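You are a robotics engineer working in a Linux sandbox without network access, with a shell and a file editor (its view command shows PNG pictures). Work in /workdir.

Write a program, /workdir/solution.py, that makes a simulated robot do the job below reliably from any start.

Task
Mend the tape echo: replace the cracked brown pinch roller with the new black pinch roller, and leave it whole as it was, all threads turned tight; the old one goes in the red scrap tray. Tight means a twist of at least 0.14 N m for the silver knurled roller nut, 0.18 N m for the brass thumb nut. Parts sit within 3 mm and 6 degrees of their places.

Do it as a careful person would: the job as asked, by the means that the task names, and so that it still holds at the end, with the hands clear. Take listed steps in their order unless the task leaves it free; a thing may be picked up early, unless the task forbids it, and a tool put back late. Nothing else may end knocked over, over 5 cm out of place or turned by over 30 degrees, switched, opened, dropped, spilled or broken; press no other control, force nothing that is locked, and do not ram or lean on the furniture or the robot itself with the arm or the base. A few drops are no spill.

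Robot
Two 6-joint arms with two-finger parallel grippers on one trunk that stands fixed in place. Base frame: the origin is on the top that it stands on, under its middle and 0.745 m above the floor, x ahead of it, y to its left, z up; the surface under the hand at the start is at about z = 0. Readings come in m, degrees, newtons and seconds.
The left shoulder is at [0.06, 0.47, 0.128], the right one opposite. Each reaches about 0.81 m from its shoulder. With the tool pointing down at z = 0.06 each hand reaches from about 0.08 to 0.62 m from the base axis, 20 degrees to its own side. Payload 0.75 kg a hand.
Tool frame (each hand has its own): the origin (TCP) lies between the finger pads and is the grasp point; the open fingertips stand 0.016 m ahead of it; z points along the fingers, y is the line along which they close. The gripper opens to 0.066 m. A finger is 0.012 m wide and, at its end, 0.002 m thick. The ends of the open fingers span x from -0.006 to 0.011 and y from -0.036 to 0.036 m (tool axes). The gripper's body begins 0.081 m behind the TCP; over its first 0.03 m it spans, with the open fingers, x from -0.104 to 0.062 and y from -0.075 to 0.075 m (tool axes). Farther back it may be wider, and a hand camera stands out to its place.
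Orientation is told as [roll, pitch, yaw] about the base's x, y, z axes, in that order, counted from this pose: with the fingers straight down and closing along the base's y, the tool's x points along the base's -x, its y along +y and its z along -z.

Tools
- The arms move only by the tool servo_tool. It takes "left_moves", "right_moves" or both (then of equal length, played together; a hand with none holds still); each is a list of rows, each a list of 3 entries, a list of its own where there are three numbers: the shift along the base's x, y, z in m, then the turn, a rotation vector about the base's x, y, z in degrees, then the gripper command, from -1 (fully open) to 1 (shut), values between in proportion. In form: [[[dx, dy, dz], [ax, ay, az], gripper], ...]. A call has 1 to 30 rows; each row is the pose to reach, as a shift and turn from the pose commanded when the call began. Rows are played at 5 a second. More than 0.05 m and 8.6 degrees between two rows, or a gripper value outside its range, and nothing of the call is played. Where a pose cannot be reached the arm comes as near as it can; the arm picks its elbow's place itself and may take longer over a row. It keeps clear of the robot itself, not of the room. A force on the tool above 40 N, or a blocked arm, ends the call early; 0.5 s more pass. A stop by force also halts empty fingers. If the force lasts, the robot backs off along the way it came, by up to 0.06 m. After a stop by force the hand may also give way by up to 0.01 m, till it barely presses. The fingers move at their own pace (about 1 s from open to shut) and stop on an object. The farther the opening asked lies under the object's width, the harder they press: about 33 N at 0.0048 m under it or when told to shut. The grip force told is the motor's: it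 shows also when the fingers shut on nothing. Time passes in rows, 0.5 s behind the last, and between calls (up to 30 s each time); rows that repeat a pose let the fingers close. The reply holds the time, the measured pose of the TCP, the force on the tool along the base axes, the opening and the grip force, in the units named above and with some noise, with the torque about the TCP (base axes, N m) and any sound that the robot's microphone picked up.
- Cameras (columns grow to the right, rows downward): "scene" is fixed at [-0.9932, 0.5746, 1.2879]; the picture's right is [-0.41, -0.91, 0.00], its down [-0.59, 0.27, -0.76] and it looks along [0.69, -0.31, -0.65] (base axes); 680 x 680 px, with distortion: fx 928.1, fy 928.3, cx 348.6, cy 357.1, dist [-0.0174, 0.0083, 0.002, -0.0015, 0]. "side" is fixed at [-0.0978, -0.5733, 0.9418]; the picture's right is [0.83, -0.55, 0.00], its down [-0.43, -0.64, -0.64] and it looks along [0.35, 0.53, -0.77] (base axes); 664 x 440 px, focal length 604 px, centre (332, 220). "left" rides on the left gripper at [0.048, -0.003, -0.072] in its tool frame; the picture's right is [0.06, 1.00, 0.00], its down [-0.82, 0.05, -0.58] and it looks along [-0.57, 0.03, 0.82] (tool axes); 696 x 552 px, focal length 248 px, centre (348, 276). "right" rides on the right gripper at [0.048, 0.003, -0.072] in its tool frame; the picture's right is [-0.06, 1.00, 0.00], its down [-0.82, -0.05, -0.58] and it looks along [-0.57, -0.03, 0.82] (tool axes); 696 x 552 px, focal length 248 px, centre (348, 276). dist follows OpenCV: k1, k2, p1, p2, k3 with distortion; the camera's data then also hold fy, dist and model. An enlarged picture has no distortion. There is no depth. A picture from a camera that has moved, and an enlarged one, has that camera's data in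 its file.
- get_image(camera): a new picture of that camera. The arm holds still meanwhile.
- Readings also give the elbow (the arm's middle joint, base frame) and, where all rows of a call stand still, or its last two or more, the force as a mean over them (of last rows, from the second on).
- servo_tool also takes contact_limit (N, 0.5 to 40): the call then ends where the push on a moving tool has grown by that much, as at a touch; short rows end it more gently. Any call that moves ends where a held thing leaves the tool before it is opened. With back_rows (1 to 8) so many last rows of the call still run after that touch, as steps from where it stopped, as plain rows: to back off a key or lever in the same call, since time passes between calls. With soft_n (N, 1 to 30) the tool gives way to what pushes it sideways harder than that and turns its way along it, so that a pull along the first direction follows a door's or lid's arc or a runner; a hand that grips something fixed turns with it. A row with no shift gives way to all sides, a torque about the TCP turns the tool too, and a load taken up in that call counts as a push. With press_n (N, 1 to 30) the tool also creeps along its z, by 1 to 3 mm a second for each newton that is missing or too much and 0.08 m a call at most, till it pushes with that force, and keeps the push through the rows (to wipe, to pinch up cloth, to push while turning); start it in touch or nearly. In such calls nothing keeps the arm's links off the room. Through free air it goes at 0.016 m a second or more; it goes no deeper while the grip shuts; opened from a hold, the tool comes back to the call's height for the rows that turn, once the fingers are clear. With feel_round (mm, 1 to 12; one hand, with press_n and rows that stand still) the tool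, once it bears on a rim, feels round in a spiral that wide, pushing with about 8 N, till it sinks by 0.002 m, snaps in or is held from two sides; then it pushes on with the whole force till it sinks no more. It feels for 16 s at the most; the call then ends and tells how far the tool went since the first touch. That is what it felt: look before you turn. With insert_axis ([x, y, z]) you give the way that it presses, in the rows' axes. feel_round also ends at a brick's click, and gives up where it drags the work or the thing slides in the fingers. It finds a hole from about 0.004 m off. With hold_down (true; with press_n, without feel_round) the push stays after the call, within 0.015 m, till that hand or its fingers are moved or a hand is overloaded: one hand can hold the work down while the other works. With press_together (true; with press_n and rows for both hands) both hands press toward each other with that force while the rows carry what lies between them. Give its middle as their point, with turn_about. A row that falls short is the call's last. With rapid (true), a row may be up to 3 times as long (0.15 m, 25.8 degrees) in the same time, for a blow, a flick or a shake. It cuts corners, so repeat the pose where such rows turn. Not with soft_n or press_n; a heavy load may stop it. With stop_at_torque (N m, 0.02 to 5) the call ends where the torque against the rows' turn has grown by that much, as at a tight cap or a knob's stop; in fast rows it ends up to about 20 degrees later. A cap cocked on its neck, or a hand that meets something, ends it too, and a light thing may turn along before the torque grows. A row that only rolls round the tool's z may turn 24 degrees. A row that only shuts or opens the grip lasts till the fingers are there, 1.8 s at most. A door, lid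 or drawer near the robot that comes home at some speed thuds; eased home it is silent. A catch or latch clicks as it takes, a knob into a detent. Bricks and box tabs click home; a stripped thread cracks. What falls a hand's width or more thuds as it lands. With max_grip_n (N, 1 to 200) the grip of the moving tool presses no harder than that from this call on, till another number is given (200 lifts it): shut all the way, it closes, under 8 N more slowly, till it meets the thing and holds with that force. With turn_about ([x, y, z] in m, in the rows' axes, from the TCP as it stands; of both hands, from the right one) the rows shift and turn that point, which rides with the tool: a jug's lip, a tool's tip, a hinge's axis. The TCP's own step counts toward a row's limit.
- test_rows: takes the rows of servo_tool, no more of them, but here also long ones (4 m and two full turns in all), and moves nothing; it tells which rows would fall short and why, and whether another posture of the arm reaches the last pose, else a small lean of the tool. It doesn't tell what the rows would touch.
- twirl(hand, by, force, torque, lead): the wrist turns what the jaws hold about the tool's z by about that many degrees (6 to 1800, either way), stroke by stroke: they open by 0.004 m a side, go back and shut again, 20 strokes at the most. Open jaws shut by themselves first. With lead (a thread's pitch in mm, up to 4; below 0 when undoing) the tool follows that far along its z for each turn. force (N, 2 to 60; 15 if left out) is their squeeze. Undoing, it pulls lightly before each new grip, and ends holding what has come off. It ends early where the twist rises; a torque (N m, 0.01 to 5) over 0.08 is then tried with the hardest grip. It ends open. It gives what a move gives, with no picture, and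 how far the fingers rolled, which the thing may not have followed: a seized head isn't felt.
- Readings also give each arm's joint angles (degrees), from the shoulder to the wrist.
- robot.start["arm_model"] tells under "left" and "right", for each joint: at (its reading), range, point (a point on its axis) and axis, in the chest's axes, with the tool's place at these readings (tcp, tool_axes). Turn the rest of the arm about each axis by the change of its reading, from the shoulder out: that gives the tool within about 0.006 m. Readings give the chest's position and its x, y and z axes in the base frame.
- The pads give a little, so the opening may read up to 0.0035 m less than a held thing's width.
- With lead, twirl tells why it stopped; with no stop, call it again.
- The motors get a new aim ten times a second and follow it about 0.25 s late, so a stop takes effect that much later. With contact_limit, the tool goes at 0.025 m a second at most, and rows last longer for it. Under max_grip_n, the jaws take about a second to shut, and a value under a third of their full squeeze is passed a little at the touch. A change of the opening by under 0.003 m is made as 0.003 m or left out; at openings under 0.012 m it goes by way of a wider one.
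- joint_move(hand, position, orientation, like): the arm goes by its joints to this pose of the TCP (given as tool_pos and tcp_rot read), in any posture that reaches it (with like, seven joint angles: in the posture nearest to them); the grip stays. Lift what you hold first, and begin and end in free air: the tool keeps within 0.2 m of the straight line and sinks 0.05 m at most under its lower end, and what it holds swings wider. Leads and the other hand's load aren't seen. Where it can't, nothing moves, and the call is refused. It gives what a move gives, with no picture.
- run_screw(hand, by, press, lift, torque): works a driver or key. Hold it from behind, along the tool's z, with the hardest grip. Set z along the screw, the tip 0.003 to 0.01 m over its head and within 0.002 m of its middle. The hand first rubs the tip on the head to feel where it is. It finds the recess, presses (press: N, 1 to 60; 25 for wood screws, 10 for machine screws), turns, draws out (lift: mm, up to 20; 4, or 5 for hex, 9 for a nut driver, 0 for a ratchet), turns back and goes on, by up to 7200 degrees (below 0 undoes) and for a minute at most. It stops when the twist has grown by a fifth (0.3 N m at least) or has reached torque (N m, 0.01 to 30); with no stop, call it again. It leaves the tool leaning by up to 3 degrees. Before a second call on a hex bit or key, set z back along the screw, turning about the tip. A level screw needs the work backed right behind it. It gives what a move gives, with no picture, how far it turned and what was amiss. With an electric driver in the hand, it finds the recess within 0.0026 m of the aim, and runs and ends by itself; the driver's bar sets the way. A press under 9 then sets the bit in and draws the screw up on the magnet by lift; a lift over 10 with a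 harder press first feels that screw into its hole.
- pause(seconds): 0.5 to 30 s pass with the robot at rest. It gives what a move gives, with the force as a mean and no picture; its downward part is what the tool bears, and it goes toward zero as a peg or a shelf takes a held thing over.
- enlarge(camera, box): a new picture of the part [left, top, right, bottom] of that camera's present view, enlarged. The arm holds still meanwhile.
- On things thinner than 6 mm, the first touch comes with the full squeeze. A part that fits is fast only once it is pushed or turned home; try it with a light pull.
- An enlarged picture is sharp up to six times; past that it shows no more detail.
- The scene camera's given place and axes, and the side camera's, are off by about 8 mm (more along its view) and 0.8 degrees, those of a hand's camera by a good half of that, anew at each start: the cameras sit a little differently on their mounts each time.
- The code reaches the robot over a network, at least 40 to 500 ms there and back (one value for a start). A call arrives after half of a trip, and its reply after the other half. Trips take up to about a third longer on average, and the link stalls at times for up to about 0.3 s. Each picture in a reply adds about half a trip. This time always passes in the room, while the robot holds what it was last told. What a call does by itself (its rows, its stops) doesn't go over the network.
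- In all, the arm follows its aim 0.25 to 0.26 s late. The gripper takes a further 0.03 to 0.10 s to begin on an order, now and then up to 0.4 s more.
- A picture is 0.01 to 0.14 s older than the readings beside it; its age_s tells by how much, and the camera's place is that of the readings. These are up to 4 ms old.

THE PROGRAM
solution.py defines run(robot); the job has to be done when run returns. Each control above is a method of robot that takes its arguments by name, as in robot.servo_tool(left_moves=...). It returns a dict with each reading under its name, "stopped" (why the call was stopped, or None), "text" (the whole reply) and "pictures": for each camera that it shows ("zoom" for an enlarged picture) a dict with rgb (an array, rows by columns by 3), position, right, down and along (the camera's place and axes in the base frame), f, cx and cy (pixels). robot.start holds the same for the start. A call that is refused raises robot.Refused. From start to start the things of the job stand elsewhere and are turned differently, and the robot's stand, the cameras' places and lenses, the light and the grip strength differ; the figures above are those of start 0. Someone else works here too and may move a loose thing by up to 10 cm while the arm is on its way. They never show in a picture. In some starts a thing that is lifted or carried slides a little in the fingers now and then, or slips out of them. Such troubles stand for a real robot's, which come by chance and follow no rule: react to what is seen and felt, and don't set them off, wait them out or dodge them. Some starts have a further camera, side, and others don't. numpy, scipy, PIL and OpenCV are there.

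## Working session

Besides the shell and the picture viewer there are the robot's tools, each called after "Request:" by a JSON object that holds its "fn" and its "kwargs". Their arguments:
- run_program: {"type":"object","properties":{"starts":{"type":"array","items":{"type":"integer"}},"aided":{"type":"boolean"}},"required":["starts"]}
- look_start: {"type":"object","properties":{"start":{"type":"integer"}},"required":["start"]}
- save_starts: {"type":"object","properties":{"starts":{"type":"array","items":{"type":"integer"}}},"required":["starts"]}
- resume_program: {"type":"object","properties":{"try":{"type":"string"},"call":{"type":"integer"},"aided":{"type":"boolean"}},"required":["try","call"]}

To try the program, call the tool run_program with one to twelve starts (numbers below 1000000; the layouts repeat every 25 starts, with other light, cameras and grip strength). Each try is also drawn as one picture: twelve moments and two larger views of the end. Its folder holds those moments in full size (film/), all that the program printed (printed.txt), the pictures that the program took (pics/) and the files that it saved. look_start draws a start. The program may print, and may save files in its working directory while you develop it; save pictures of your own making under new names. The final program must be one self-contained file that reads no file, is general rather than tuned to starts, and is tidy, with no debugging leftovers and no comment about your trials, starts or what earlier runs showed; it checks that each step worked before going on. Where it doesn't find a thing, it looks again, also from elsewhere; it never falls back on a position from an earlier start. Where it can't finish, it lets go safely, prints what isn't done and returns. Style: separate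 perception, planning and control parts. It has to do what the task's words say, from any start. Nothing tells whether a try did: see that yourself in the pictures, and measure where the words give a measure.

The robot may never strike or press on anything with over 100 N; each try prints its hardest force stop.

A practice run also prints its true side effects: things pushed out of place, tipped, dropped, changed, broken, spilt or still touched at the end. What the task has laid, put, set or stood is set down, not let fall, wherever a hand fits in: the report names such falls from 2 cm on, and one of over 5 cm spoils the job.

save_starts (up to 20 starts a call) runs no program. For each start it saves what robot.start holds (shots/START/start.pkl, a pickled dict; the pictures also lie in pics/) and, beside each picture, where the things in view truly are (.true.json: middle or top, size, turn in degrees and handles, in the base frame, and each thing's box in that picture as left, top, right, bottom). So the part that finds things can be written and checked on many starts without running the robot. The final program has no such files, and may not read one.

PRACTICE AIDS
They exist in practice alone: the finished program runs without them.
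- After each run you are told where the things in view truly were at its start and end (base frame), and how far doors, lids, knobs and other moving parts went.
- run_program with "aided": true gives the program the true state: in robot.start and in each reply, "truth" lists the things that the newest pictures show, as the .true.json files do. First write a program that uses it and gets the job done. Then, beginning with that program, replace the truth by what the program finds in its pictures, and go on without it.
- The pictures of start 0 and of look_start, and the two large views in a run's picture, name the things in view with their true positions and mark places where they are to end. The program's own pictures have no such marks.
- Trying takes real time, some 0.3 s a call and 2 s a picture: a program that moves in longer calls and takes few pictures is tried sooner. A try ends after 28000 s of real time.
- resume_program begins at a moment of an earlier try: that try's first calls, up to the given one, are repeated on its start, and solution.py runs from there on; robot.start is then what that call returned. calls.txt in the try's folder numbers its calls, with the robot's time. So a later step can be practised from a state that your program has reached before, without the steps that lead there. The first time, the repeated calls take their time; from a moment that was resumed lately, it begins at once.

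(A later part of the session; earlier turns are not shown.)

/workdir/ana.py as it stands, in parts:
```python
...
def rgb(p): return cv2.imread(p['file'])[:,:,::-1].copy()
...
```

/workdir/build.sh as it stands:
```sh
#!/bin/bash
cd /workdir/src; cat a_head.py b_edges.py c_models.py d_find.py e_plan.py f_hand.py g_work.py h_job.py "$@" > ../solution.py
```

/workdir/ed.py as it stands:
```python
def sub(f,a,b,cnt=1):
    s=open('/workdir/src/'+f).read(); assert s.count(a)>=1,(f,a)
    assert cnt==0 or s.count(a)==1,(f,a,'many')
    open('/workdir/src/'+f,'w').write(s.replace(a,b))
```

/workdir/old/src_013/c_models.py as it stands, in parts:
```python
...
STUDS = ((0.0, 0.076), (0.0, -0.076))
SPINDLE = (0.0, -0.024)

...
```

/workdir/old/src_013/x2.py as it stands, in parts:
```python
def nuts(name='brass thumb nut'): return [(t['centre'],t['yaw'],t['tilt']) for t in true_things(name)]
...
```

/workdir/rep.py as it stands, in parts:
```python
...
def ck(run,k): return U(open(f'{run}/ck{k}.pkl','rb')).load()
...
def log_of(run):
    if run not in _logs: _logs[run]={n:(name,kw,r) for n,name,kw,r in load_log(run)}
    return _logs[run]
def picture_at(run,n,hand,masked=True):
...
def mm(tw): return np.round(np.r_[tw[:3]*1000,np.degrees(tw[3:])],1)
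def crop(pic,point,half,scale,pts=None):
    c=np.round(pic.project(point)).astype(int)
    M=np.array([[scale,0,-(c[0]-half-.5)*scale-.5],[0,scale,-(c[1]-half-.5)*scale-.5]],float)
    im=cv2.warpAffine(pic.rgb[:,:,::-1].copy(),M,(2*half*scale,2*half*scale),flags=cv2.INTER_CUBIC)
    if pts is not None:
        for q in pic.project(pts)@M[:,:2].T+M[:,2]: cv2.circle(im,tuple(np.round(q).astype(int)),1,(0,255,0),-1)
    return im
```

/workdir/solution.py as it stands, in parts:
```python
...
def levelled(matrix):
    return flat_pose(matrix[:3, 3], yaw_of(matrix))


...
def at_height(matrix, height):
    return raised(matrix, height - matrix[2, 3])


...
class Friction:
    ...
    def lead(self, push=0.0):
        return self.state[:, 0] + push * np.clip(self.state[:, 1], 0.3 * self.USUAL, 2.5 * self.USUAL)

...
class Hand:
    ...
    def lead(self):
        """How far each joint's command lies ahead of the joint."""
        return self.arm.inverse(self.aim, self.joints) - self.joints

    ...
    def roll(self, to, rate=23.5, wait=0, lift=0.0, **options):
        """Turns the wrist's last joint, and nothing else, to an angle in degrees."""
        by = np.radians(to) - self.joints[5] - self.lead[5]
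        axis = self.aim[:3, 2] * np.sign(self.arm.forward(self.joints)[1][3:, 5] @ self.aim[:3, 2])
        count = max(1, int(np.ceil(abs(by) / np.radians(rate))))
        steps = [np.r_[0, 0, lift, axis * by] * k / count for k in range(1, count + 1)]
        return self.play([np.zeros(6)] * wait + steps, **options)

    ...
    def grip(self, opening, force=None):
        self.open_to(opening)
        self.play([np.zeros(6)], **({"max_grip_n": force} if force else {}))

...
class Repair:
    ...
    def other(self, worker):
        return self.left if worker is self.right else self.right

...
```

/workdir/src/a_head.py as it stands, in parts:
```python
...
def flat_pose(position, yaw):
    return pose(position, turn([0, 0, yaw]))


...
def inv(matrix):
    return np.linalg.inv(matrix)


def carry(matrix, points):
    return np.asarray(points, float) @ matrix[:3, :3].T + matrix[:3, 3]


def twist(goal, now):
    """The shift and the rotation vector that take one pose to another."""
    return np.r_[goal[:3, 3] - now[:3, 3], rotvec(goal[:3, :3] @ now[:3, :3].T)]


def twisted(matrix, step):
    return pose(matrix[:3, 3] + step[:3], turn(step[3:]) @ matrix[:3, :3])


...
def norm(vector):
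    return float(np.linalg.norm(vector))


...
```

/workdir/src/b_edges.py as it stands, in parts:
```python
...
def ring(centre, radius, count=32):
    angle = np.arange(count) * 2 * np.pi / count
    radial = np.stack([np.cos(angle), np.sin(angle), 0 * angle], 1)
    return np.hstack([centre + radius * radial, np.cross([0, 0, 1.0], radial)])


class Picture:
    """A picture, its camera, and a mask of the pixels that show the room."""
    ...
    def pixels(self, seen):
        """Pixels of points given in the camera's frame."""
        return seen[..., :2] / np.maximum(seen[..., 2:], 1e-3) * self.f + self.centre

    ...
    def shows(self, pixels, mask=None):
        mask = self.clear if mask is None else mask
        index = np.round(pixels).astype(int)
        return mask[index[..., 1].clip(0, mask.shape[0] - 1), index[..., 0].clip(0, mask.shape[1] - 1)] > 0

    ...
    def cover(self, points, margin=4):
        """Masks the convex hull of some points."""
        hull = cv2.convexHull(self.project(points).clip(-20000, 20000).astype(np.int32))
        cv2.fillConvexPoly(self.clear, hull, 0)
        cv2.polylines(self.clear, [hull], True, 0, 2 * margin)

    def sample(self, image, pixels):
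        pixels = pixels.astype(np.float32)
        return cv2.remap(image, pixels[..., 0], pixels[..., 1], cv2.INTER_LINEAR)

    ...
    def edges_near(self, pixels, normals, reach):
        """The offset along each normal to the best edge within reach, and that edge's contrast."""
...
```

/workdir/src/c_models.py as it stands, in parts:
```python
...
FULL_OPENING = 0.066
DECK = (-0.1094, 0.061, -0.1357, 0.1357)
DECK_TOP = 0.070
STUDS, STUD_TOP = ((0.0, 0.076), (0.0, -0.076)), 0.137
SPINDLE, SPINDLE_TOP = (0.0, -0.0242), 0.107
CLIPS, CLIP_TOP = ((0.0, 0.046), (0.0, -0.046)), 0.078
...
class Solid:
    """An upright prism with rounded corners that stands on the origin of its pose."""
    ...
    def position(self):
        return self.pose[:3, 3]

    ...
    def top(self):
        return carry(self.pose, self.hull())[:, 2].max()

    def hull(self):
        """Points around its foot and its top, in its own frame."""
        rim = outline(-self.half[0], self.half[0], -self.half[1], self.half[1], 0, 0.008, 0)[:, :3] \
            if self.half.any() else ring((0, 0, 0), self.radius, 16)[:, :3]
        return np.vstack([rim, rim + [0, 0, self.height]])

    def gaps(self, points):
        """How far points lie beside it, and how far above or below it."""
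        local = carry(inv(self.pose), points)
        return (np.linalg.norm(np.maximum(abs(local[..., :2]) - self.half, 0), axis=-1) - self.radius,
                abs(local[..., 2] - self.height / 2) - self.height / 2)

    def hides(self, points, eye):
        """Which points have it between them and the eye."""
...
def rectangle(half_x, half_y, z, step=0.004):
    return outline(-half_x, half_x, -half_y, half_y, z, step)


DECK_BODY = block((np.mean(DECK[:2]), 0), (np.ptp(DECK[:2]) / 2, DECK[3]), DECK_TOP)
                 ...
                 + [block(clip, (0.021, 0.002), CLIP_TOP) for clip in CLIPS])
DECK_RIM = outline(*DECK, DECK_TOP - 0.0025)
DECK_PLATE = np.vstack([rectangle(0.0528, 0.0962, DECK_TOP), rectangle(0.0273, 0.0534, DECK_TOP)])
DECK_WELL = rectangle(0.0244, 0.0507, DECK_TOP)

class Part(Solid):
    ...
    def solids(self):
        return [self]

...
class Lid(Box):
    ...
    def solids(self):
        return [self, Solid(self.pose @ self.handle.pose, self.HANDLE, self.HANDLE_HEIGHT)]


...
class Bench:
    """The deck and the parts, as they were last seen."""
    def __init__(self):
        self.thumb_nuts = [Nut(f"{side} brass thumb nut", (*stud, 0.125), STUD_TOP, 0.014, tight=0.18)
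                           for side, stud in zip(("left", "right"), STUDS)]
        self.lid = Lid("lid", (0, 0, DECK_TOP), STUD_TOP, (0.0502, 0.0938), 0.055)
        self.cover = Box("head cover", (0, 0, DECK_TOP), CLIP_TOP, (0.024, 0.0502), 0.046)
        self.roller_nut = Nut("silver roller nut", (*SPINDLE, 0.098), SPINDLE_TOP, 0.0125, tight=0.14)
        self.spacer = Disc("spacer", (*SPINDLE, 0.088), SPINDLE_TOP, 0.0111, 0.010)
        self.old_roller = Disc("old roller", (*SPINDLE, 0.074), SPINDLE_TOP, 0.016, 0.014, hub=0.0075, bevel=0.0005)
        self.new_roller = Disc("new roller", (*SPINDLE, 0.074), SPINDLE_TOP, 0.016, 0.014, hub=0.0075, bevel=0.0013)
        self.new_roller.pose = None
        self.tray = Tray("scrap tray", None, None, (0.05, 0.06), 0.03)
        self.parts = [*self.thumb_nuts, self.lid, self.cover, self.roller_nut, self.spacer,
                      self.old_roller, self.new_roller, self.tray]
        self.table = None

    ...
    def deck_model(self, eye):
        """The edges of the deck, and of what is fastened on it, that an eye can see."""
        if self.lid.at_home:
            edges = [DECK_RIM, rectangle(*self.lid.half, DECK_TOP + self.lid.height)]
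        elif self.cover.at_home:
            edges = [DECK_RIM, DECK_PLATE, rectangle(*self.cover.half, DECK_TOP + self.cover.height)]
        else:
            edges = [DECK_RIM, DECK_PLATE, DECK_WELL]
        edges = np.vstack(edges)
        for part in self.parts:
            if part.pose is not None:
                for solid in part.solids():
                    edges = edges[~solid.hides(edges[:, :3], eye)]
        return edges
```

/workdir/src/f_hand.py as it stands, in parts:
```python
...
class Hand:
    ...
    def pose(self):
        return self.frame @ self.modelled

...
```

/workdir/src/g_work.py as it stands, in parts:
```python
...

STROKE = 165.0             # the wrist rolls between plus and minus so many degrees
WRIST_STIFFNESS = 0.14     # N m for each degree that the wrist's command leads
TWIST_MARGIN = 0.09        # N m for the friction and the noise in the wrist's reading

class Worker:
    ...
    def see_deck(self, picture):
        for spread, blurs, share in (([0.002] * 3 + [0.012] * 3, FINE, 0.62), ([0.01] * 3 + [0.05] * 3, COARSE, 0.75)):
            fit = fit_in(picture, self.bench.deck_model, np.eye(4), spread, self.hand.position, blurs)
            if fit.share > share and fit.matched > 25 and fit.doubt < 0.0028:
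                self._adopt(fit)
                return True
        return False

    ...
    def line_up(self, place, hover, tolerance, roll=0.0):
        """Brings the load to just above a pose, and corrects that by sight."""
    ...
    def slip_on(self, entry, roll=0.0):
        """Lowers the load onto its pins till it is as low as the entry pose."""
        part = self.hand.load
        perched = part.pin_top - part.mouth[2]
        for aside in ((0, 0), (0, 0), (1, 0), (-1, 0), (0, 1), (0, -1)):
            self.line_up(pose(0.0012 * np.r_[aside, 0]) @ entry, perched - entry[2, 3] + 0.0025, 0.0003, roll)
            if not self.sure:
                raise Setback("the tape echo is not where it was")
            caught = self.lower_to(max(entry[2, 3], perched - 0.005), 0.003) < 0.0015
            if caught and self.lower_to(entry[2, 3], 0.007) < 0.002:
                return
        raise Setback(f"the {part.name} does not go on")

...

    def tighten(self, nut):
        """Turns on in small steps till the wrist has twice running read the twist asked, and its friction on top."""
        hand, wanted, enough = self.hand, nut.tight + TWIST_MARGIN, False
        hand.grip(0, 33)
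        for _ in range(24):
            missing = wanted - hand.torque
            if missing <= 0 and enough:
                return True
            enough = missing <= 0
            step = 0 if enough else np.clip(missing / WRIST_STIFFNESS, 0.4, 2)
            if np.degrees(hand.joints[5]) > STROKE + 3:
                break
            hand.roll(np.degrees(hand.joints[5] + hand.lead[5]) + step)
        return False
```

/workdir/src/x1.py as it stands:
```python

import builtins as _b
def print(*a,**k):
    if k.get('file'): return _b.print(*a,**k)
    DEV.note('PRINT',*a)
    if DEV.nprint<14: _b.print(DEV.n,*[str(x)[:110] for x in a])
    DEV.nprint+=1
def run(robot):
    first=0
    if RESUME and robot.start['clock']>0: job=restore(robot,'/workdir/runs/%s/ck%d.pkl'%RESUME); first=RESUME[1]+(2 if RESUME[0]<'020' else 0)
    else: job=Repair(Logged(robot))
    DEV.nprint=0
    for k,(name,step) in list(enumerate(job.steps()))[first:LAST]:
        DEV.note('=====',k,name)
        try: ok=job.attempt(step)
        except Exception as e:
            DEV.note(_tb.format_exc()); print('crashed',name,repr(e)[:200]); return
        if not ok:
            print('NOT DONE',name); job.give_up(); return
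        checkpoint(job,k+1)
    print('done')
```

View /workdir/v.png

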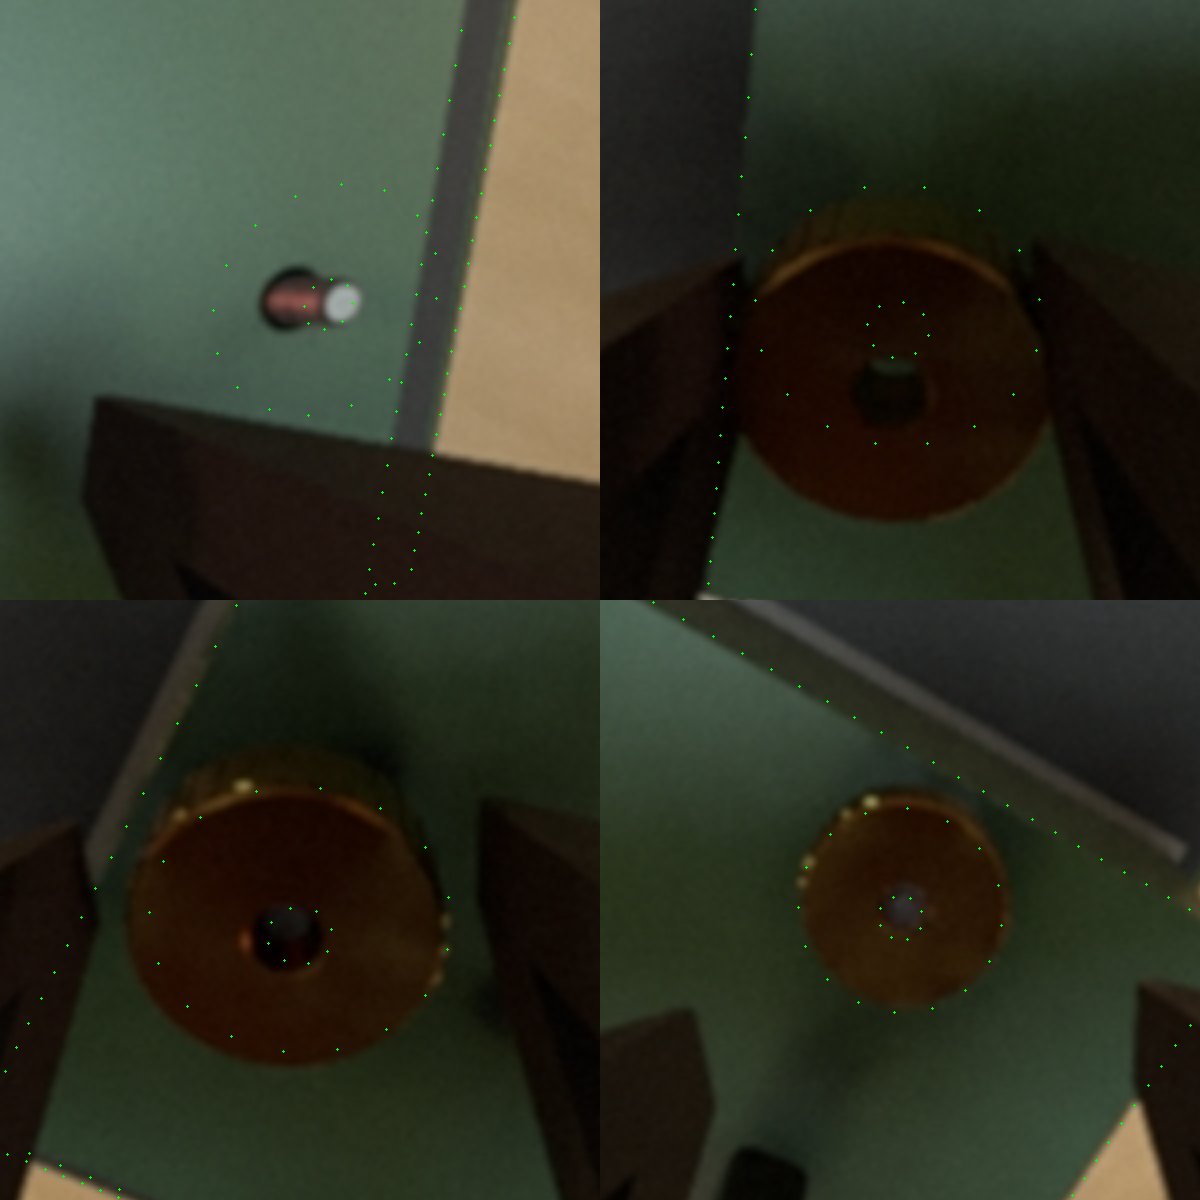

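```bash
cd /workdir && cat > t41.py <<'EOF'
from rep import *
import re
# collect pictures with deck poses and bench states
def fresh(job):
    for a,b in zip(job.bench.parts,Bench().parts): a.__class__=b.__class__; a.__dict__.update({k:v for k,v in b.__dict__.items() if k not in ('pose','last_pose')})
    return job
def cks(run):
    return {int(m.group(2)):int(m.group(1)) for m in re.finditer(r'^(\d+) \d+s +CHECKPOINT (\d+)',open(run+'/trace.txt').read(),re.M)}
data=[]
for run,first in (('runs/014_start6',None),('runs/019_start6',('runs/015_start6',8)),('runs/020_start6',('runs/019_start6',11))):
    C=cks(run); L=log_of(run); prev=first
    for k in sorted(C):
        job=fresh(ck(run,k)[1]); w=job.right; h=w.hand; b=job.bench
        n0=C.get(k-1,0)
        before=fresh(ck(*prev)[1]).bench if prev else b
        prev=(run,k)
        moved=[p for p,q in zip(b.parts,before.parts) if (p.pose is None)!=(q.pose is None) or (p.pose is not None and norm(p.position-q.position)>.004)]
        for p in moved: p.pose=None
        for n in sorted(L):
            if not(n0<n<=C[k]) or L[n][0]!='get_image' or 'right' not in L[n][2]['pictures']: continue
            pic=picture_at(run,n,h)
            if DECK_BODY.gaps(h.position)[0]>0.0 or h.position[2]>.25: continue
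            if any(p in (b.lid,b.cover) for p in moved): continue
            pic.cover(carry(h.pose,Solid(pose((0,0,0.0)),(0,0),.02,.018).hull()))
            if w.see_deck(pic): data.append((run,n,pic,pickle.loads(pickle.dumps([p.pose for p in b.parts]))))
pickle.dump([(r,n,p.rgb,p.clear,p.f,p.centre,p.camera,s) for r,n,p,s in data],open('calib.pkl','wb'))
print(len(data),sum(s[2] is not None and abs(s[2][0,3])<.003 for *_,s in data))
EOF
python t41.py
cat > t42.py <<'EOF'
from rep import *
D=pickle.load(open('calib.pkl','rb'))
def P(d):
    p=Picture.__new__(Picture); p.rgb,p.clear,p.f,p.centre,p.camera=d[2:7]; p.image=cv2.GaussianBlur(p.rgb.astype(np.float32),(0,0),.7); return p
ims=[]
for d,pt in ((D[3],(.061,-.135,.07)),(D[3],(-.109,.135,.07)),([d for d in D if d[1]==821][0],(.061,.135,.07)),([d for d in D if '019' in d[0]][12],(.055,-.1,.07))):
    ims.append(crop(P(d),np.array(pt),50,6))
cv2.imwrite('v.png',np.vstack([np.hstack(ims[:2]),np.hstack(ims[2:])]))
EOF
python t42.py
```

```text
122 65
```

View /workdir/v.png

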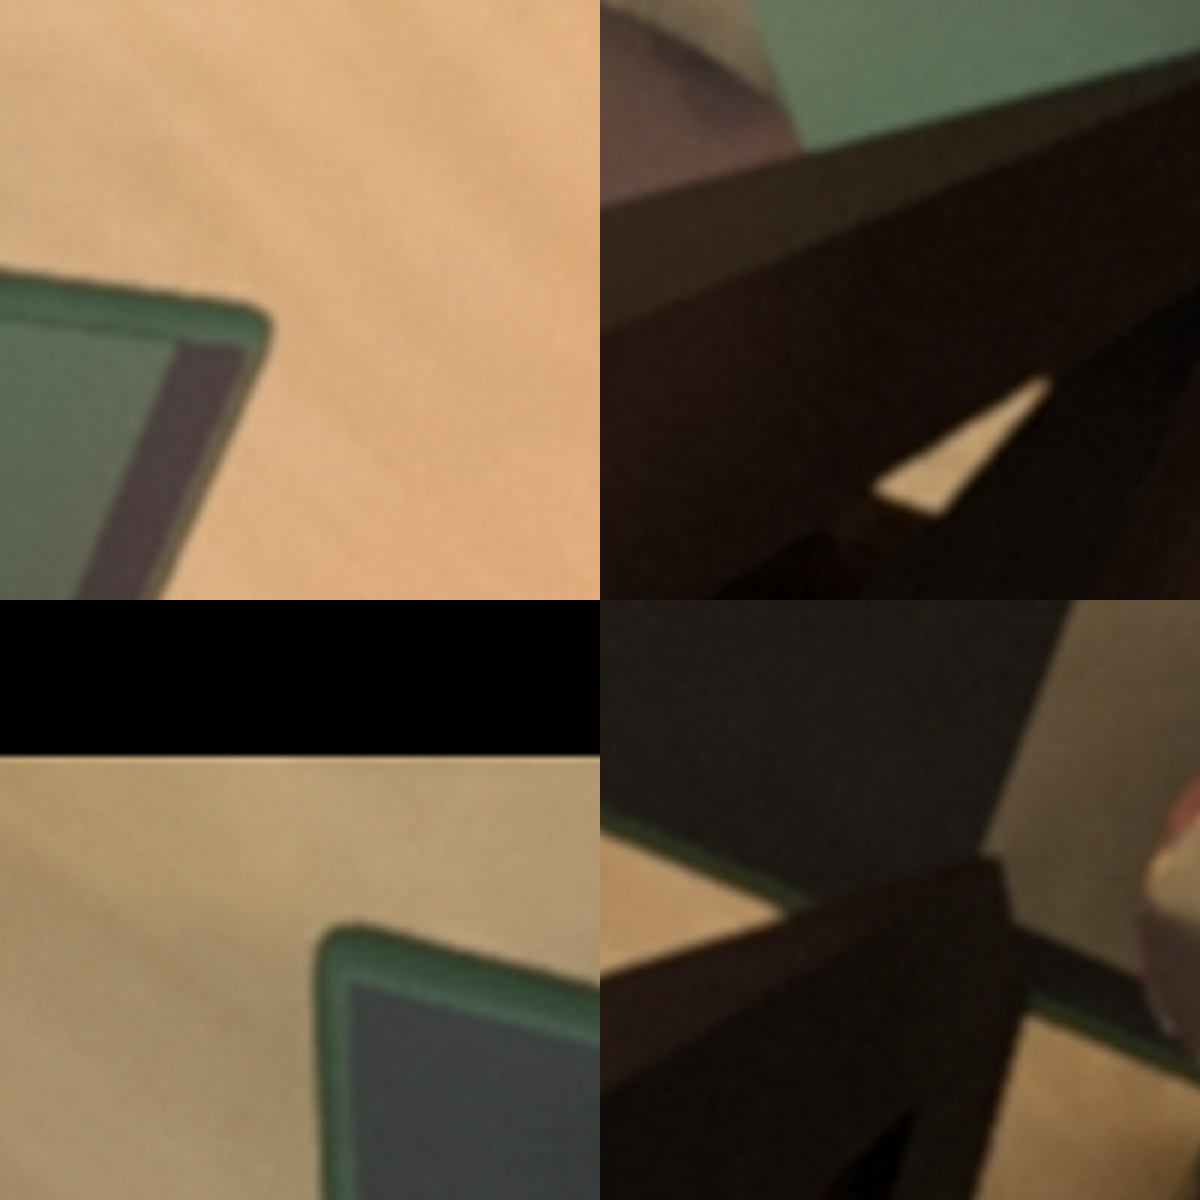

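```bash
cd /workdir && cat > t43.py <<'EOF'
from rep import *
from scipy.sparse import lil_matrix
D=pickle.load(open('calib.pkl','rb'))
def P(d):
    p=Picture.__new__(Picture); p.rgb,p.clear,p.f,p.centre,p.camera=d[2:7]; p.image=cv2.GaussianBlur(p.rgb.astype(np.float32),(0,0),.7); return p
par=dict(x0=-.109,x1=.061,hy=.135,r=.004,zt=.070,px0=-.105,px1=.057,phy=.131,pz=.070,lx=.05,ly=.093,lz=.125,nr=.014,nz=.136,mx=.0528,my=.0962,ix=.0273,iy=.0534,wx=.0244,wy=.0507,mz=.07,sy=-.0242,sr=.0125,sz=.109,bias=0.)
names=list(par); p0=np.array([par[k] for k in names])
sig=np.array([{'lz':1e-5,'nz':.0005,'bias':.3}.get(k,.003) for k in names])
def rect(x0,x1,y0,y1,z,n=(24,40)):
    out=[]
    c=np.array([(x0,y0,z),(x1,y0,z),(x1,y1,z),(x0,y1,z)])
    for i in range(4):
        a,b=c[i-1],c[i]; m=n[1] if i%2==0 else n[0]
        t=np.linspace(.06,.94,m)[:,None]; out.append(np.hstack([a+t*(b-a),np.tile((b-a)/norm(b-a),(m,1))]))
    return np.vstack(out)
def feats(v,eye,lid,nuts,silver):
    q=dict(zip(names,v)); F={}
    r=q['r']; ax=rect(q['x0']+r,q['x1']-r,-q['hy']+r,q['hy']-r,q['zt']-r,(32,50))
    out=np.cross(ax[:,3:],[0,0,1.]); s=eye-ax[:,:3]
    a,b=(s*out).sum(1),s[:,2]; d=np.hypot(a,b); ang=np.arctan2(b,a)-np.arccos(r/d)
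    rim=ax.copy(); rim[:,:3]+=r*(np.cos(ang)[:,None]*out+np.sin(ang)[:,None]*[0,0,1]); F['rim']=(rim,ang>0)
    F['plate']=rect(q['px0'],q['px1'],-q['phy'],q['phy'],q['pz'],(32,50))
    if lid:
        F['lid']=rect(-q['lx'],q['lx'],-q['ly'],q['ly'],q['lz'])
        for k,y in enumerate((.076,-.076)):
            if nuts[k]: F['nut%d'%k]=ring((0,y,q['nz']),q['nr'],40)
    else:
        F['m']=rect(-q['mx'],q['mx'],-q['my'],q['my'],q['mz']); F['i']=rect(-q['ix'],q['ix'],-q['iy'],q['iy'],q['mz'],(12,24)); F['w']=rect(-q['wx'],q['wx'],-q['wy'],q['wy'],q['mz'],(12,24))
        if silver: F['silver']=ring((0,q['sy'],q['sz']),q['sr'],40)
    E=[];ok=[];lab=[]
    for k,f in F.items():
        f,o=f if isinstance(f,tuple) else (f,np.ones(len(f),bool))
        E.append(f);ok.append(o);lab+=[k]*len(f)
    return np.vstack(E),np.concatenate(ok),np.array(lab)
items=[]
for d in D:
    b=Bench()
    for p,s in zip(b.parts,d[7]): p.pose=s
    if b.lid.at_home and '020' in d[0] and 0: continue
    if not b.lid.at_home and b.cover.at_home: continue
    items.append(dict(d=d,pic=P(d),b=b,cfg=(b.lid.at_home,[n.at_home for n in b.thumb_nuts],b.roller_nut.at_home),x=np.zeros(6)))
# nuts that are being worked on sit at home in the first pictures of a step
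for it in items:
    if '014' in it['d'][0] and it['d'][1] in (50,54): it['cfg'][1][0]=True
    if '014' in it['d'][0] and it['d'][1] in (112,115): it['cfg'][1][1]=True
v=p0.copy()
def cam(it,x): return twisted(it['d'][6],x)
def px(it,x,pts): return it['pic'].pixels(carry(inv(cam(it,x)),pts))
lidshift=np.zeros(3)
for rnd,reach in enumerate((3,2,2)):
    for it in items:
        pic=it['pic']; eye=cam(it,it['x'])[:3,3]; E,ok,lab=feats(v,eye,*it['cfg'])
        for p in it['b'].parts:
            if p.pose is not None:
                for s in p.solids(): ok&=~s.hides(E[:,:3],eye)
        a=px(it,it['x'],E[:,:3]); t=px(it,it['x'],E[:,:3]+1e-4*E[:,3:])-a; t/=np.linalg.norm(t,axis=1)[:,None]+1e-12; nrm=t[:,::-1]*[1,-1]
        ok&=pic.shows(a)&(carry(inv(cam(it,it['x'])),E[:,:3])[:,2]>.02)
        idx=np.flatnonzero(ok); off,con=pic.edges_near(a[idx],nrm[idx],reach); k=con>2.5
        idx=idx[k]; it.update(idx=idx,n=nrm[idx],f=a[idx]+off[k,None]*nrm[idx],lab=lab[idx],eye=eye)
        g=pic.sample(pic.image.sum(2),(it['f']+1.5*it['n'])[None])[0]-pic.sample(pic.image.sum(2),(it['f']-1.5*it['n'])[None])[0]
        it['pol']=np.tanh(g/150)
    def res(it,v,x,ls):
        E=feats(v,it['eye'],*it['cfg'])[0][it['idx'],:3]
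        if '020' in it['d'][0]:
            m=it['lab']=='lid'; E[m]=carry(flat_pose((ls[0],ls[1],0),ls[2]*10),E[m])
        return ((px(it,x,E)-it['f'])*it['n']).sum(1)+v[-1]*it['pol']
    for step in range(5):
        G=len(v)+3; H=np.zeros((G,G)); g=np.zeros(G); keep=[]
        for it in items:
            r=res(it,v,it['x'],lidshift); e=1e-6
            A=np.array([(res(it,v+e*np.eye(G)[j][:-3],it['x'],lidshift+e*np.eye(G)[j][-3:])-r)/e for j in range(G)]).T
            B=np.array([(res(it,v,it['x']+e*np.eye(6)[j],lidshift)-r)/e for j in range(6)]).T
            w=(1+(r/.7)**2)**-2; pr=np.diag(np.array([.004]*3+[.03]*3)**-2.)
            BB=inv(B.T@(B*w[:,None])+pr); AB=A.T@(B*w[:,None]); gb=B.T@(w*r)+pr@it['x']
            H+=A.T@(A*w[:,None])-AB@BB@AB.T; g+=A.T@(w*r)-AB@BB@gb; keep.append((BB,AB,gb)); it['r']=r
        S=np.r_[sig,.001,.001,.001]; H+=np.diag(S**-2.); g+=(np.r_[v-p0,lidshift])/S**2
        dv=-np.linalg.solve(H,g); v=v+dv[:-3]; lidshift=lidshift+dv[-3:]
        for it,(BB,AB,gb) in zip(items,keep): it['x']=it['x']-BB@(gb+AB.T@dv)
    sd=np.sqrt(np.diag(inv(H)))
print(' '.join('%s=%.2f±%.2f'%(k,a*1000,s*1000) for k,a,s in zip(names,v,sd)),lidshift*1000)
R=np.concatenate([it['r'] for it in items]); Lb=np.concatenate([it['lab'] for it in items])
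for k in np.unique(Lb): print(k,(Lb==k).sum(),'med|r| %.2f'%np.median(abs(R[Lb==k])),end='; ')
print()
for it in items:
    if it['d'][1] in (54,115,728,821,878,939,482,574): print(it['d'][:2],mm(twist(cam(it,it['x'])@inv(it['d'][6])@pose((0,np.sign(it['eye'][1])*.076,.137)),pose((0,np.sign(it['eye'][1])*.076,.137)))))
EOF
time python t43.py
```

```text
x0=-109.00±0.14 x1=61.05±0.08 hy=135.44±0.16 r=-1.51±0.33 zt=66.25±0.22 px0=-105.25±0.13 px1=57.24±0.07 phy=131.56±0.15 pz=70.32±0.12 lx=50.04±0.06 ly=93.45±0.10 lz=125.00±0.01 nr=13.88±0.05 nz=136.30±0.07 mx=52.54±0.07 my=95.87±0.12 ix=27.30±0.04 iy=53.32±0.07 wx=24.31±0.03 wy=50.44±0.07 mz=69.67±0.13 sy=-24.20±3.00 sr=12.50±3.00 sz=109.00±3.00 bias=-183.11±35.66 [ 0.1803 -0.4845  0.1027]
i 2326 med|r| 0.07; lid 3064 med|r| 0.17; m 3262 med|r| 0.07; nut0 147 med|r| 0.37; nut1 382 med|r| 0.31; plate 6719 med|r| 0.17; rim 6721 med|r| 0.14; w 2297 med|r| 0.08; 
('runs/014_start6', 54) [-0.3 -0.4 -0.2  0.1 -0.4  0. ]
('runs/014_start6', 115) [-0.3  0.2 -0.2  0.  -0.3  0. ]
('runs/019_start6', 574) [-0.3  0.4 -0.3 -0.1 -0.2 -0. ]
('runs/020_start6', 728) [ 0.  -0.3 -0.5  0.3 -0.1  0.1]
('runs/020_start6', 821) [ 0.1 -0.8 -1.1  0.5 -0.   0. ]
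('runs/020_start6', 878) [ 0.1 -0.8 -1.2  0.5 -0.   0.1]
('runs/020_start6', 939) [ 0.2 -0.8  0.5  0.4 -0.2 -0.1]
real	0m37.655s
user	0m37.369s
sys	0m0.476s
```

```bash
cd /workdir && sed -e "s/r=.004,zt=.070/r=.00001,zt=.0675/; s/{'lz':1e-5,/{'r':1e-7,'lz':1e-5,/; s/'bias':.3/'bias':1e-3/" t43.py > t44.py && python t44.py | head -2 && sed -e "s/    F\['plate'\]=.*//" t44.py > t45.py && python t45.py
```

```text
x0=-109.06±0.14 x1=61.08±0.08 hy=135.49±0.16 r=0.01±0.00 zt=67.08±0.13 px0=-105.21±0.13 px1=57.21±0.07 phy=131.54±0.16 pz=70.27±0.12 lx=50.04±0.06 ly=93.48±0.10 lz=125.00±0.01 nr=13.94±0.04 nz=136.29±0.07 mx=52.54±0.07 my=95.82±0.12 ix=27.25±0.04 iy=53.24±0.07 wx=24.31±0.03 wy=50.42±0.07 mz=69.86±0.14 sy=-24.20±3.00 sr=12.50±3.00 sz=109.00±3.00 bias=-0.05±1.00 [ 0.1607 -0.4677  0.0994]
i 2326 med|r| 0.07; lid 3060 med|r| 0.17; m 3270 med|r| 0.08; nut0 146 med|r| 0.42; nut1 383 med|r| 0.32; plate 6712 med|r| 0.17; rim 6730 med|r| 0.13; w 2303 med|r| 0.08; 
x0=-108.95±0.15 x1=60.95±0.08 hy=135.33±0.17 r=0.01±0.00 zt=67.07±0.15 px0=-105.00±3.00 px1=57.00±3.00 phy=131.00±3.00 pz=70.00±3.00 lx=49.98±0.07 ly=93.42±0.10 lz=125.00±0.01 nr=13.90±0.05 nz=136.22±0.09 mx=52.45±0.07 my=95.66±0.13 ix=27.20±0.04 iy=53.16±0.08 wx=24.27±0.04 wy=50.35±0.07 mz=69.88±0.16 sy=-24.20±3.00 sr=12.50±3.00 sz=109.00±3.00 bias=-0.10±1.00 [-0.1423 -0.4897  0.0906]
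i 2326 med|r| 0.07; lid 3057 med|r| 0.16; m 3273 med|r| 0.07; nut0 147 med|r| 0.34; nut1 382 med|r| 0.31; rim 6728 med|r| 0.07; w 2302 med|r| 0.07; 
('runs/014_start6', 54) [-0.2 -0.4 -0.4  0.  -0.2 -0. ]
('runs/014_start6', 115) [-0.3  0.2 -0.3  0.  -0.3 -0. ]
('runs/019_start6', 574) [-0.3  0.4 -0.6 -0.1 -0.1 -0. ]
('runs/020_start6', 728) [-0.4 -0.2 -0.4  0.4 -0.3  0. ]
('runs/020_start6', 821) [-0.4 -0.9 -0.3  0.3 -0.3  0. ]
('runs/020_start6', 878) [-0.4 -0.9 -0.4  0.3 -0.3  0. ]
('runs/020_start6', 939) [-0.  -1.   0.4  0.4 -0.4 -0.1]
```

```bash
cd /workdir && cat > e3.py <<'EOF'
from ed import sub
f='c_models.py'
sub(f,'DECK = (-0.1094, 0.061, -0.1357, 0.1357)','DECK = (-0.109, 0.061, -0.135, 0.135)')
sub(f,'(0.0, -0.0242)','(0.0, -0.024)')
sub(f,'DECK_TOP - 0.0025)','DECK_TOP - 0.003)')
sub(f,'rectangle(0.0528, 0.0962, DECK_TOP), rectangle(0.0273, 0.0534, DECK_TOP)','rectangle(0.0524, 0.0954, DECK_TOP), rectangle(0.0272, 0.053, DECK_TOP)')
sub(f,'rectangle(0.0244, 0.0507, DECK_TOP)','rectangle(0.0242, 0.0502, DECK_TOP)')
sub(f,'(0.0502, 0.0938)','(0.05, 0.0932)')
sub(f,'(0.024, 0.0502), 0.046','(0.024, 0.05), 0.046')
sub(f,'''            edges = [DECK_RIM, rectangle(*self.lid.half, DECK_TOP + self.lid.height)]
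''','''            top = rectangle(*self.lid.half, self.lid.height)
            edges = [DECK_RIM, np.hstack([carry(at_height(levelled(self.lid.pose), DECK_TOP), top[:, :3]), top[:, 3:]])]
''')
f='g_work.py'
sub(f,'''        for aside in ((0, 0), (0, 0), (1, 0), (-1, 0), (0, 1), (0, -1)):
            self.line_up(pose(0.0012 * np.r_[aside, 0]) @ entry, perched''','''        for aside in PROBES:
            self.line_up(pose(aside) @ entry, perched''')
sub(f,'''STROKE = 165.0 ''','''# How far aside from where its pins are seen a part is tried on them, one after the other.
PROBES = np.vstack([np.zeros((2, 3)), ring((0, 0, 0), 0.0013, 6)[[0, 3, 1, 4, 2, 5], :3],
                    ring((0, 0, 0), 0.0025, 10)[:, :3]])

STROKE = 165.0 ''')
sub(f,'''WRIST_STIFFNESS = 0.14     # N m for each degree that the wrist's command leads
''','')
s=open('src/'+f).read()
s=s[:s.index('    def tighten(self')]+'''    def tighten(self, nut):
        """Turns on in small steps till the wrist reads the twist asked, and its own friction on top."""
        hand, wanted, twists = self.hand, nut.tight + TWIST_MARGIN, [0.0] * 3
        hand.grip(0, 33)
        while len(twists) < 30 and np.degrees(hand.joints[5]) < STROKE + 3:
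            hand.roll(np.degrees(hand.joints[5] + hand.lead[5]) + (1.2 if twists[-1] < wanted + 0.04 else 0))
            twists.append(hand.torque)
            if np.mean(twists[-3:]) >= wanted:
                return True
        return False
'''
open('src/'+f,'w').write(s)
EOF
python e3.py && cat > src/res.py <<'EOF'
RESUME=None
VERBOSE=True
LAST=None
ATTEMPTS=4
EOF
./build.sh dev.py res.py x1.py && python -c "
import ast;ast.parse(open('solution.py').read())"
```

```text
(no output)
```

Request:
{"fn": "run_program", "kwargs": {"starts": [0,3,4,9,14,18]}}

```text
start 0: the program ran to its end; ended at 520 s after 283 calls; force stops 0; side effects: none; picture: runs/021_start0/film.png
truly, at the start (base frame, m): tape echo deck middle [0.181, -0.021, 0.069], turned -105.0 degrees; new black pinch roller middle [0.212, -0.237, 0.017], turned 105.0 degrees; green deck lid middle [0.205, -0.027, 0.109], turned -105.0 degrees; brass thumb nut middle [0.224, 0.047, 0.13], turned -105.0 degrees; brass thumb nut middle [0.185, -0.1, 0.131], turned -105.0 degrees; echo scrap top [0.178, 0.313, 0.004], turned -78.0 degrees; tape echo leaflet middle [0.473, -0.26, 0.133], turned -72.0 degrees; red scrap tray middle [0.178, 0.313, 0.015], turned -78.0 degrees; spare part board middle [0.172, -0.24, 0.009], turned -81.0 degrees
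truly, at the end (base frame, m): tape echo deck middle [0.189, -0.01, 0.069], turned -103.0 degrees; new black pinch roller middle [0.212, -0.237, 0.017], turned 105.0 degrees; green deck lid middle [0.212, -0.016, 0.109], turned -103.0 degrees; brass thumb nut middle [0.228, 0.059, 0.137], turned -154.0 degrees; brass thumb nut middle [0.195, -0.09, 0.131], turned -102.0 degrees; echo scrap top [0.178, 0.313, 0.004], turned -78.0 degrees; red scrap tray middle [0.178, 0.313, 0.015], turned -78.0 degrees; tape echo leaflet middle [0.473, -0.26, 0.133], turned -72.0 degrees; yellow tour t-shirt middle [0.307, 0.636, 0.031], its own corners (two of the hem, then the upper outer ends) [[0.318, 0.604, 0.009], [0.325, 0.63, 0.001], [0.393, 0.694, 0.001], [0.207, 0.609, 0.002]], the middle of its top edge [0.29, 0.679, 0.002], 21% lying open; spare part board middle [0.172, -0.24, 0.009], turned -81.0 degrees
truly, parts that move: red floor lamp switch turns from -7 (shut) to 7 (open) degrees: 7 at the start, 7 to 7 on the way, 7 at the end
159 Setback: the left brass thumb nut does not come off
234 Setback: the left brass thumb nut slipped out of the fingers
266 Setback: the fingers met something at the left brass thumb nut
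280 Setback: stopped in row 7 (right hand): the held thing left the tool; the commanded pose is now the measured o
280 NOT DONE take off the left brass thumb nut

start 3: the program ran to its end; ended at 1524 s after 875 calls; force stops 0; side effects: none; picture: runs/021_start3/film.png
truly, at the start (base frame, m): tape echo deck middle [0.26, -0.183, 0.069], turned -112.0 degrees; new black pinch roller middle [0.196, -0.452, 0.014], turned 72.0 degrees; green deck lid middle [0.282, -0.192, 0.109], turned -112.0 degrees; brass thumb nut middle [0.311, -0.121, 0.13], turned -112.0 degrees; brass thumb nut middle [0.254, -0.263, 0.131], turned -112.0 degrees; echo scrap top [0.216, 0.141, 0.004], turned -75.0 degrees; tape echo leaflet middle [0.574, -0.387, 0.133], turned -102.0 degrees; yellow tour t-shirt middle [0.357, 0.486, 0.031], its own corners (two of the hem, then the upper outer ends) [[0.368, 0.454, 0.009], [0.375, 0.48, 0.001], [0.443, 0.544, 0.001], [0.257, 0.458, 0.002]], the middle of its top edge [0.34, 0.529, 0.002], 21% lying open; spare part board middle [0.242, -0.405, 0.009], turned -85.0 degrees
truly, at the end (base frame, m): tape echo deck middle [0.26, -0.183, 0.069], turned -112.0 degrees; new black pinch roller middle [0.274, -0.214, 0.081], turned 85.0 degrees; white spacer collar middle [0.274, -0.214, 0.093], turned -127.0 degrees; green deck lid middle [0.283, -0.191, 0.109], turned -112.0 degrees; silver knurled roller nut middle [0.274, -0.214, 0.104], turned -41.0 degrees; black head cover middle [0.283, -0.192, 0.093], turned -112.0 degrees; brass thumb nut middle [0.311, -0.121, 0.13], turned -119.0 degrees; brass thumb nut middle [0.254, -0.263, 0.131], turned -60.0 degrees; cracked brown pinch roller middle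 [0.218, 0.135, 0.011], turned -104.0 degrees; echo scrap top [0.217, 0.14, 0.004], turned -75.0 degrees; yellow tour t-shirt middle [0.357, 0.486, 0.031], its own corners (two of the hem, then the upper outer ends) [[0.368, 0.454, 0.009], [0.375, 0.48, 0.001], [0.443, 0.544, 0.001], [0.257, 0.458, 0.002]], the middle of its top edge [0.34, 0.529, 0.002], 21% lying open; spare part board middle [0.242, -0.405, 0.009], turned -85.0 degrees; tape echo leaflet middle [0.574, -0.387, 0.133], turned -102.0 degrees; red scrap tray middle [0.217, 0.14, 0.015], turned -75.0 degrees
384 Setback: something is in the way of the old roller
605 Setback: the head cover is not in its place
637 Setback: the head cover is not in its place
734 Setback: the right brass thumb nut does not take the thread
875 done

start 4: the program ran to its end; ended at 813 s after 460 calls; force stops 0; side effects: none; picture: runs/021_start4/film.png
truly, at the start (base frame, m): tape echo deck middle [0.28, -0.169, 0.069], turned -55.0 degrees; new black pinch roller middle [0.196, -0.458, 0.014], turned -8.0 degrees; green deck lid middle [0.3, -0.155, 0.109], turned -55.0 degrees; brass thumb nut middle [0.256, -0.093, 0.13], turned -55.0 degrees; brass thumb nut middle [0.344, -0.217, 0.131], turned -55.0 degrees; echo scrap top [0.228, 0.145, 0.004], turned -77.0 degrees; yellow tour t-shirt middle [0.357, 0.486, 0.031], its own corners (two of the hem, then the upper outer ends) [[0.368, 0.454, 0.009], [0.375, 0.48, 0.001], [0.443, 0.544, 0.001], [0.257, 0.458, 0.002]], the middle of its top edge [0.34, 0.529, 0.002], 21% lying open; tape echo leaflet middle [0.573, -0.382, 0.133], turned -88.0 degrees; spare part board middle [0.224, -0.414, 0.009], turned -103.0 degrees
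truly, at the end (base frame, m): tape echo deck middle [0.28, -0.169, 0.069], turned -55.0 degrees; new black pinch roller middle [0.196, -0.458, 0.014], turned -8.0 degrees; white spacer collar middle [0.316, -0.109, 0.075], turned -104.0 degrees; green deck lid middle [0.359, -0.486, 0.039], turned -100.0 degrees; silver knurled roller nut middle [0.376, -0.192, 0.076], turned -166.0 degrees; black head cover middle [0.149, -0.264, 0.023], turned -55.0 degrees; brass thumb nut middle [0.265, -0.253, 0.076], turned -73.0 degrees; brass thumb nut middle [0.293, -0.293, 0.076], turned -164.0 degrees; cracked brown pinch roller middle [0.229, 0.143, 0.011], turned -103.0 degrees; echo scrap top [0.228, 0.144, 0.004], turned -77.0 degrees; yellow tour t-shirt middle [0.357, 0.486, 0.031], its own corners (two of the hem, then the upper outer ends) [[0.368, 0.454, 0.009], [0.375, 0.48, 0.001], [0.443, 0.544, 0.001], [0.257, 0.458, 0.002]], the middle of its top edge [0.34, 0.529, 0.002], 21% lying open; spare part board middle [0.224, -0.414, 0.009], turned -103.0 degrees; tape echo leaflet middle [0.573, -0.382, 0.133], turned -88.0 degrees; red scrap tray middle [0.228, 0.144, 0.015], turned -77.0 degrees
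153 Setback: the left brass thumb nut does not come off
456 Setback: the right hand has no way to take the new roller
457 Setback: the right hand has no way to take the new roller
458 Setback: the right hand has no way to take the new roller
459 Setback: the right hand has no way to take the new roller
459 NOT DONE fit the new roller

start 9: the program ran to its end; ended at 1550 s after 794 calls; force stops 0; side effects: none; picture: runs/021_start9/film.png
truly, at the start (base frame, m): tape echo deck middle [0.208, -0.075, 0.069], turned -74.0 degrees; new black pinch roller middle [0.217, -0.332, 0.017], turned -130.0 degrees; green deck lid middle [0.231, -0.069, 0.109], turned -74.0 degrees; brass thumb nut middle [0.209, 0.004, 0.13], turned -74.0 degrees; brass thumb nut middle [0.252, -0.141, 0.131], turned -74.0 degrees; echo scrap top [0.151, 0.233, 0.004], turned -106.0 degrees; tape echo leaflet middle [0.469, -0.303, 0.133], turned -83.0 degrees; red scrap tray middle [0.151, 0.233, 0.015], turned -106.0 degrees; spare part board middle [0.189, -0.308, 0.009], turned -73.0 degrees
truly, at the end (base frame, m): tape echo deck middle [0.208, -0.075, 0.069], turned -74.0 degrees; new black pinch roller middle [0.237, -0.092, 0.081], turned -116.0 degrees; white spacer collar middle [0.237, -0.091, 0.093], turned -59.0 degrees; green deck lid middle [0.232, -0.069, 0.109], turned -74.0 degrees; silver knurled roller nut middle [0.237, -0.092, 0.104], turned -31.0 degrees; brass thumb nut middle [0.209, 0.004, 0.13], turned -65.0 degrees; brass thumb nut middle [0.252, -0.141, 0.131], turned -69.0 degrees; cracked brown pinch roller middle [0.152, 0.234, 0.011], turned -92.0 degrees; echo scrap top [0.151, 0.232, 0.004], turned -106.0 degrees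; tape echo leaflet middle [0.469, -0.303, 0.133], turned -83.0 degrees; yellow tour t-shirt middle [0.306, 0.586, 0.031], its own corners (two of the hem, then the upper outer ends) [[0.318, 0.554, 0.009], [0.325, 0.58, 0.001], [0.393, 0.644, 0.001], [0.207, 0.559, 0.002]], the middle of its top edge [0.29, 0.63, 0.002], 21% lying open; spare part board middle [0.189, -0.307, 0.009], turned -73.0 degrees; red scrap tray middle [0.151, 0.232, 0.015], turned -106.0 degrees
truly, parts that move: red floor lamp switch turns from -7 (shut) to 7 (open) degrees: 7 at the start, 7 to 7 on the way, 7 at the end
794 done

start 14: the program ran to its end; ended at 1694 s after 1044 calls; force stops 0; side effects: none; picture: runs/021_start14/film.png
truly, at the start (base frame, m): tape echo deck middle [0.304, -0.167, 0.069], turned -75.0 degrees; new black pinch roller middle [0.21, -0.42, 0.017], turned 159.0 degrees; green deck lid middle [0.327, -0.161, 0.109], turned -75.0 degrees; brass thumb nut middle [0.308, -0.088, 0.13], turned -75.0 degrees; brass thumb nut middle [0.346, -0.235, 0.131], turned -75.0 degrees; echo scrap top [0.267, 0.158, 0.004], turned -109.0 degrees; yellow tour t-shirt middle [0.356, 0.486, 0.031], its own corners (two of the hem, then the upper outer ends) [[0.368, 0.454, 0.009], [0.375, 0.48, 0.001], [0.443, 0.544, 0.001], [0.257, 0.459, 0.002]], the middle of its top edge [0.34, 0.53, 0.002], 21% lying open; spare part board middle [0.246, -0.414, 0.009], turned -99.0 degrees; tape echo leaflet middle [0.592, -0.346, 0.133], turned -89.0 degrees; red scrap tray middle [0.267, 0.158, 0.015], turned -109.0 degrees
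truly, at the end (base frame, m): tape echo deck middle [0.304, -0.167, 0.069], turned -75.0 degrees; new black pinch roller middle [0.333, -0.184, 0.081], turned -156.0 degrees; white spacer collar middle [0.333, -0.184, 0.093], turned -91.0 degrees; green deck lid middle [0.327, -0.16, 0.109], turned -75.0 degrees; silver knurled roller nut middle [0.333, -0.184, 0.104], turned 94.0 degrees; brass thumb nut middle [0.308, -0.088, 0.13], turned -75.0 degrees; brass thumb nut middle [0.346, -0.235, 0.131], turned -25.0 degrees; cracked brown pinch roller middle [0.266, 0.156, 0.011], turned -62.0 degrees; echo scrap top [0.268, 0.157, 0.004], turned -109.0 degrees; yellow tour t-shirt middle [0.356, 0.486, 0.031], its own corners (two of the hem, then the upper outer ends) [[0.368, 0.454, 0.009], [0.375, 0.48, 0.001], [0.443, 0.544, 0.001], [0.257, 0.459, 0.002]], the middle of its top edge [0.34, 0.53, 0.002], 21% lying open; spare part board middle [0.246, -0.414, 0.009], turned -99.0 degrees; tape echo leaflet middle [0.592, -0.346, 0.133], turned -89.0 degrees; red scrap tray middle [0.268, 0.157, 0.015], turned -109.0 degrees
376 Setback: the silver roller nut does not come off
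462 Setback: the fingers met something at the old roller
1044 done

start 18: the program ran to its end; ended at 1669 s after 1021 calls; force stops 0; side effects: none; picture: runs/021_start18/film.png
truly, at the start (base frame, m): tape echo deck middle [0.189, -0.179, 0.069], turned -65.0 degrees; new black pinch roller middle [0.19, -0.421, 0.017], turned -145.0 degrees; green deck lid middle [0.211, -0.169, 0.109], turned -65.0 degrees; brass thumb nut middle [0.178, -0.1, 0.13], turned -65.0 degrees; brass thumb nut middle [0.243, -0.238, 0.131], turned -65.0 degrees; echo scrap top [0.205, 0.122, 0.004], turned -109.0 degrees; yellow tour t-shirt middle [0.357, 0.486, 0.031], its own corners (two of the hem, then the upper outer ends) [[0.368, 0.454, 0.009], [0.375, 0.48, 0.001], [0.443, 0.544, 0.001], [0.257, 0.458, 0.002]], the middle of its top edge [0.34, 0.529, 0.002], 21% lying open; spare part board middle [0.231, -0.403, 0.009], turned -88.0 degrees; tape echo leaflet middle [0.553, -0.421, 0.133], turned -101.0 degrees
truly, at the end (base frame, m): tape echo deck middle [0.189, -0.179, 0.069], turned -65.0 degrees; new black pinch roller middle [0.221, -0.19, 0.081], turned -101.0 degrees; white spacer collar middle [0.222, -0.19, 0.093], turned -82.0 degrees; green deck lid middle [0.211, -0.168, 0.109], turned -65.0 degrees; silver knurled roller nut middle [0.221, -0.19, 0.104], turned -2.0 degrees; black head cover middle [0.211, -0.169, 0.093], turned -65.0 degrees; brass thumb nut middle [0.179, -0.1, 0.13], turned -56.0 degrees; brass thumb nut middle [0.244, -0.237, 0.131], turned -126.0 degrees; cracked brown pinch roller middle [0.208, 0.118, 0.011], turned -95.0 degrees; echo scrap top [0.205, 0.122, 0.004], turned -109.0 degrees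; yellow tour t-shirt middle [0.357, 0.486, 0.031], its own corners (two of the hem, then the upper outer ends) [[0.368, 0.454, 0.009], [0.375, 0.48, 0.001], [0.443, 0.544, 0.001], [0.257, 0.458, 0.002]], the middle of its top edge [0.34, 0.529, 0.002], 21% lying open; spare part board middle [0.231, -0.403, 0.009], turned -88.0 degrees; tape echo leaflet middle [0.553, -0.421, 0.133], turned -101.0 degrees; red scrap tray middle [0.205, 0.122, 0.015], turned -109.0 degrees
1021 done
```

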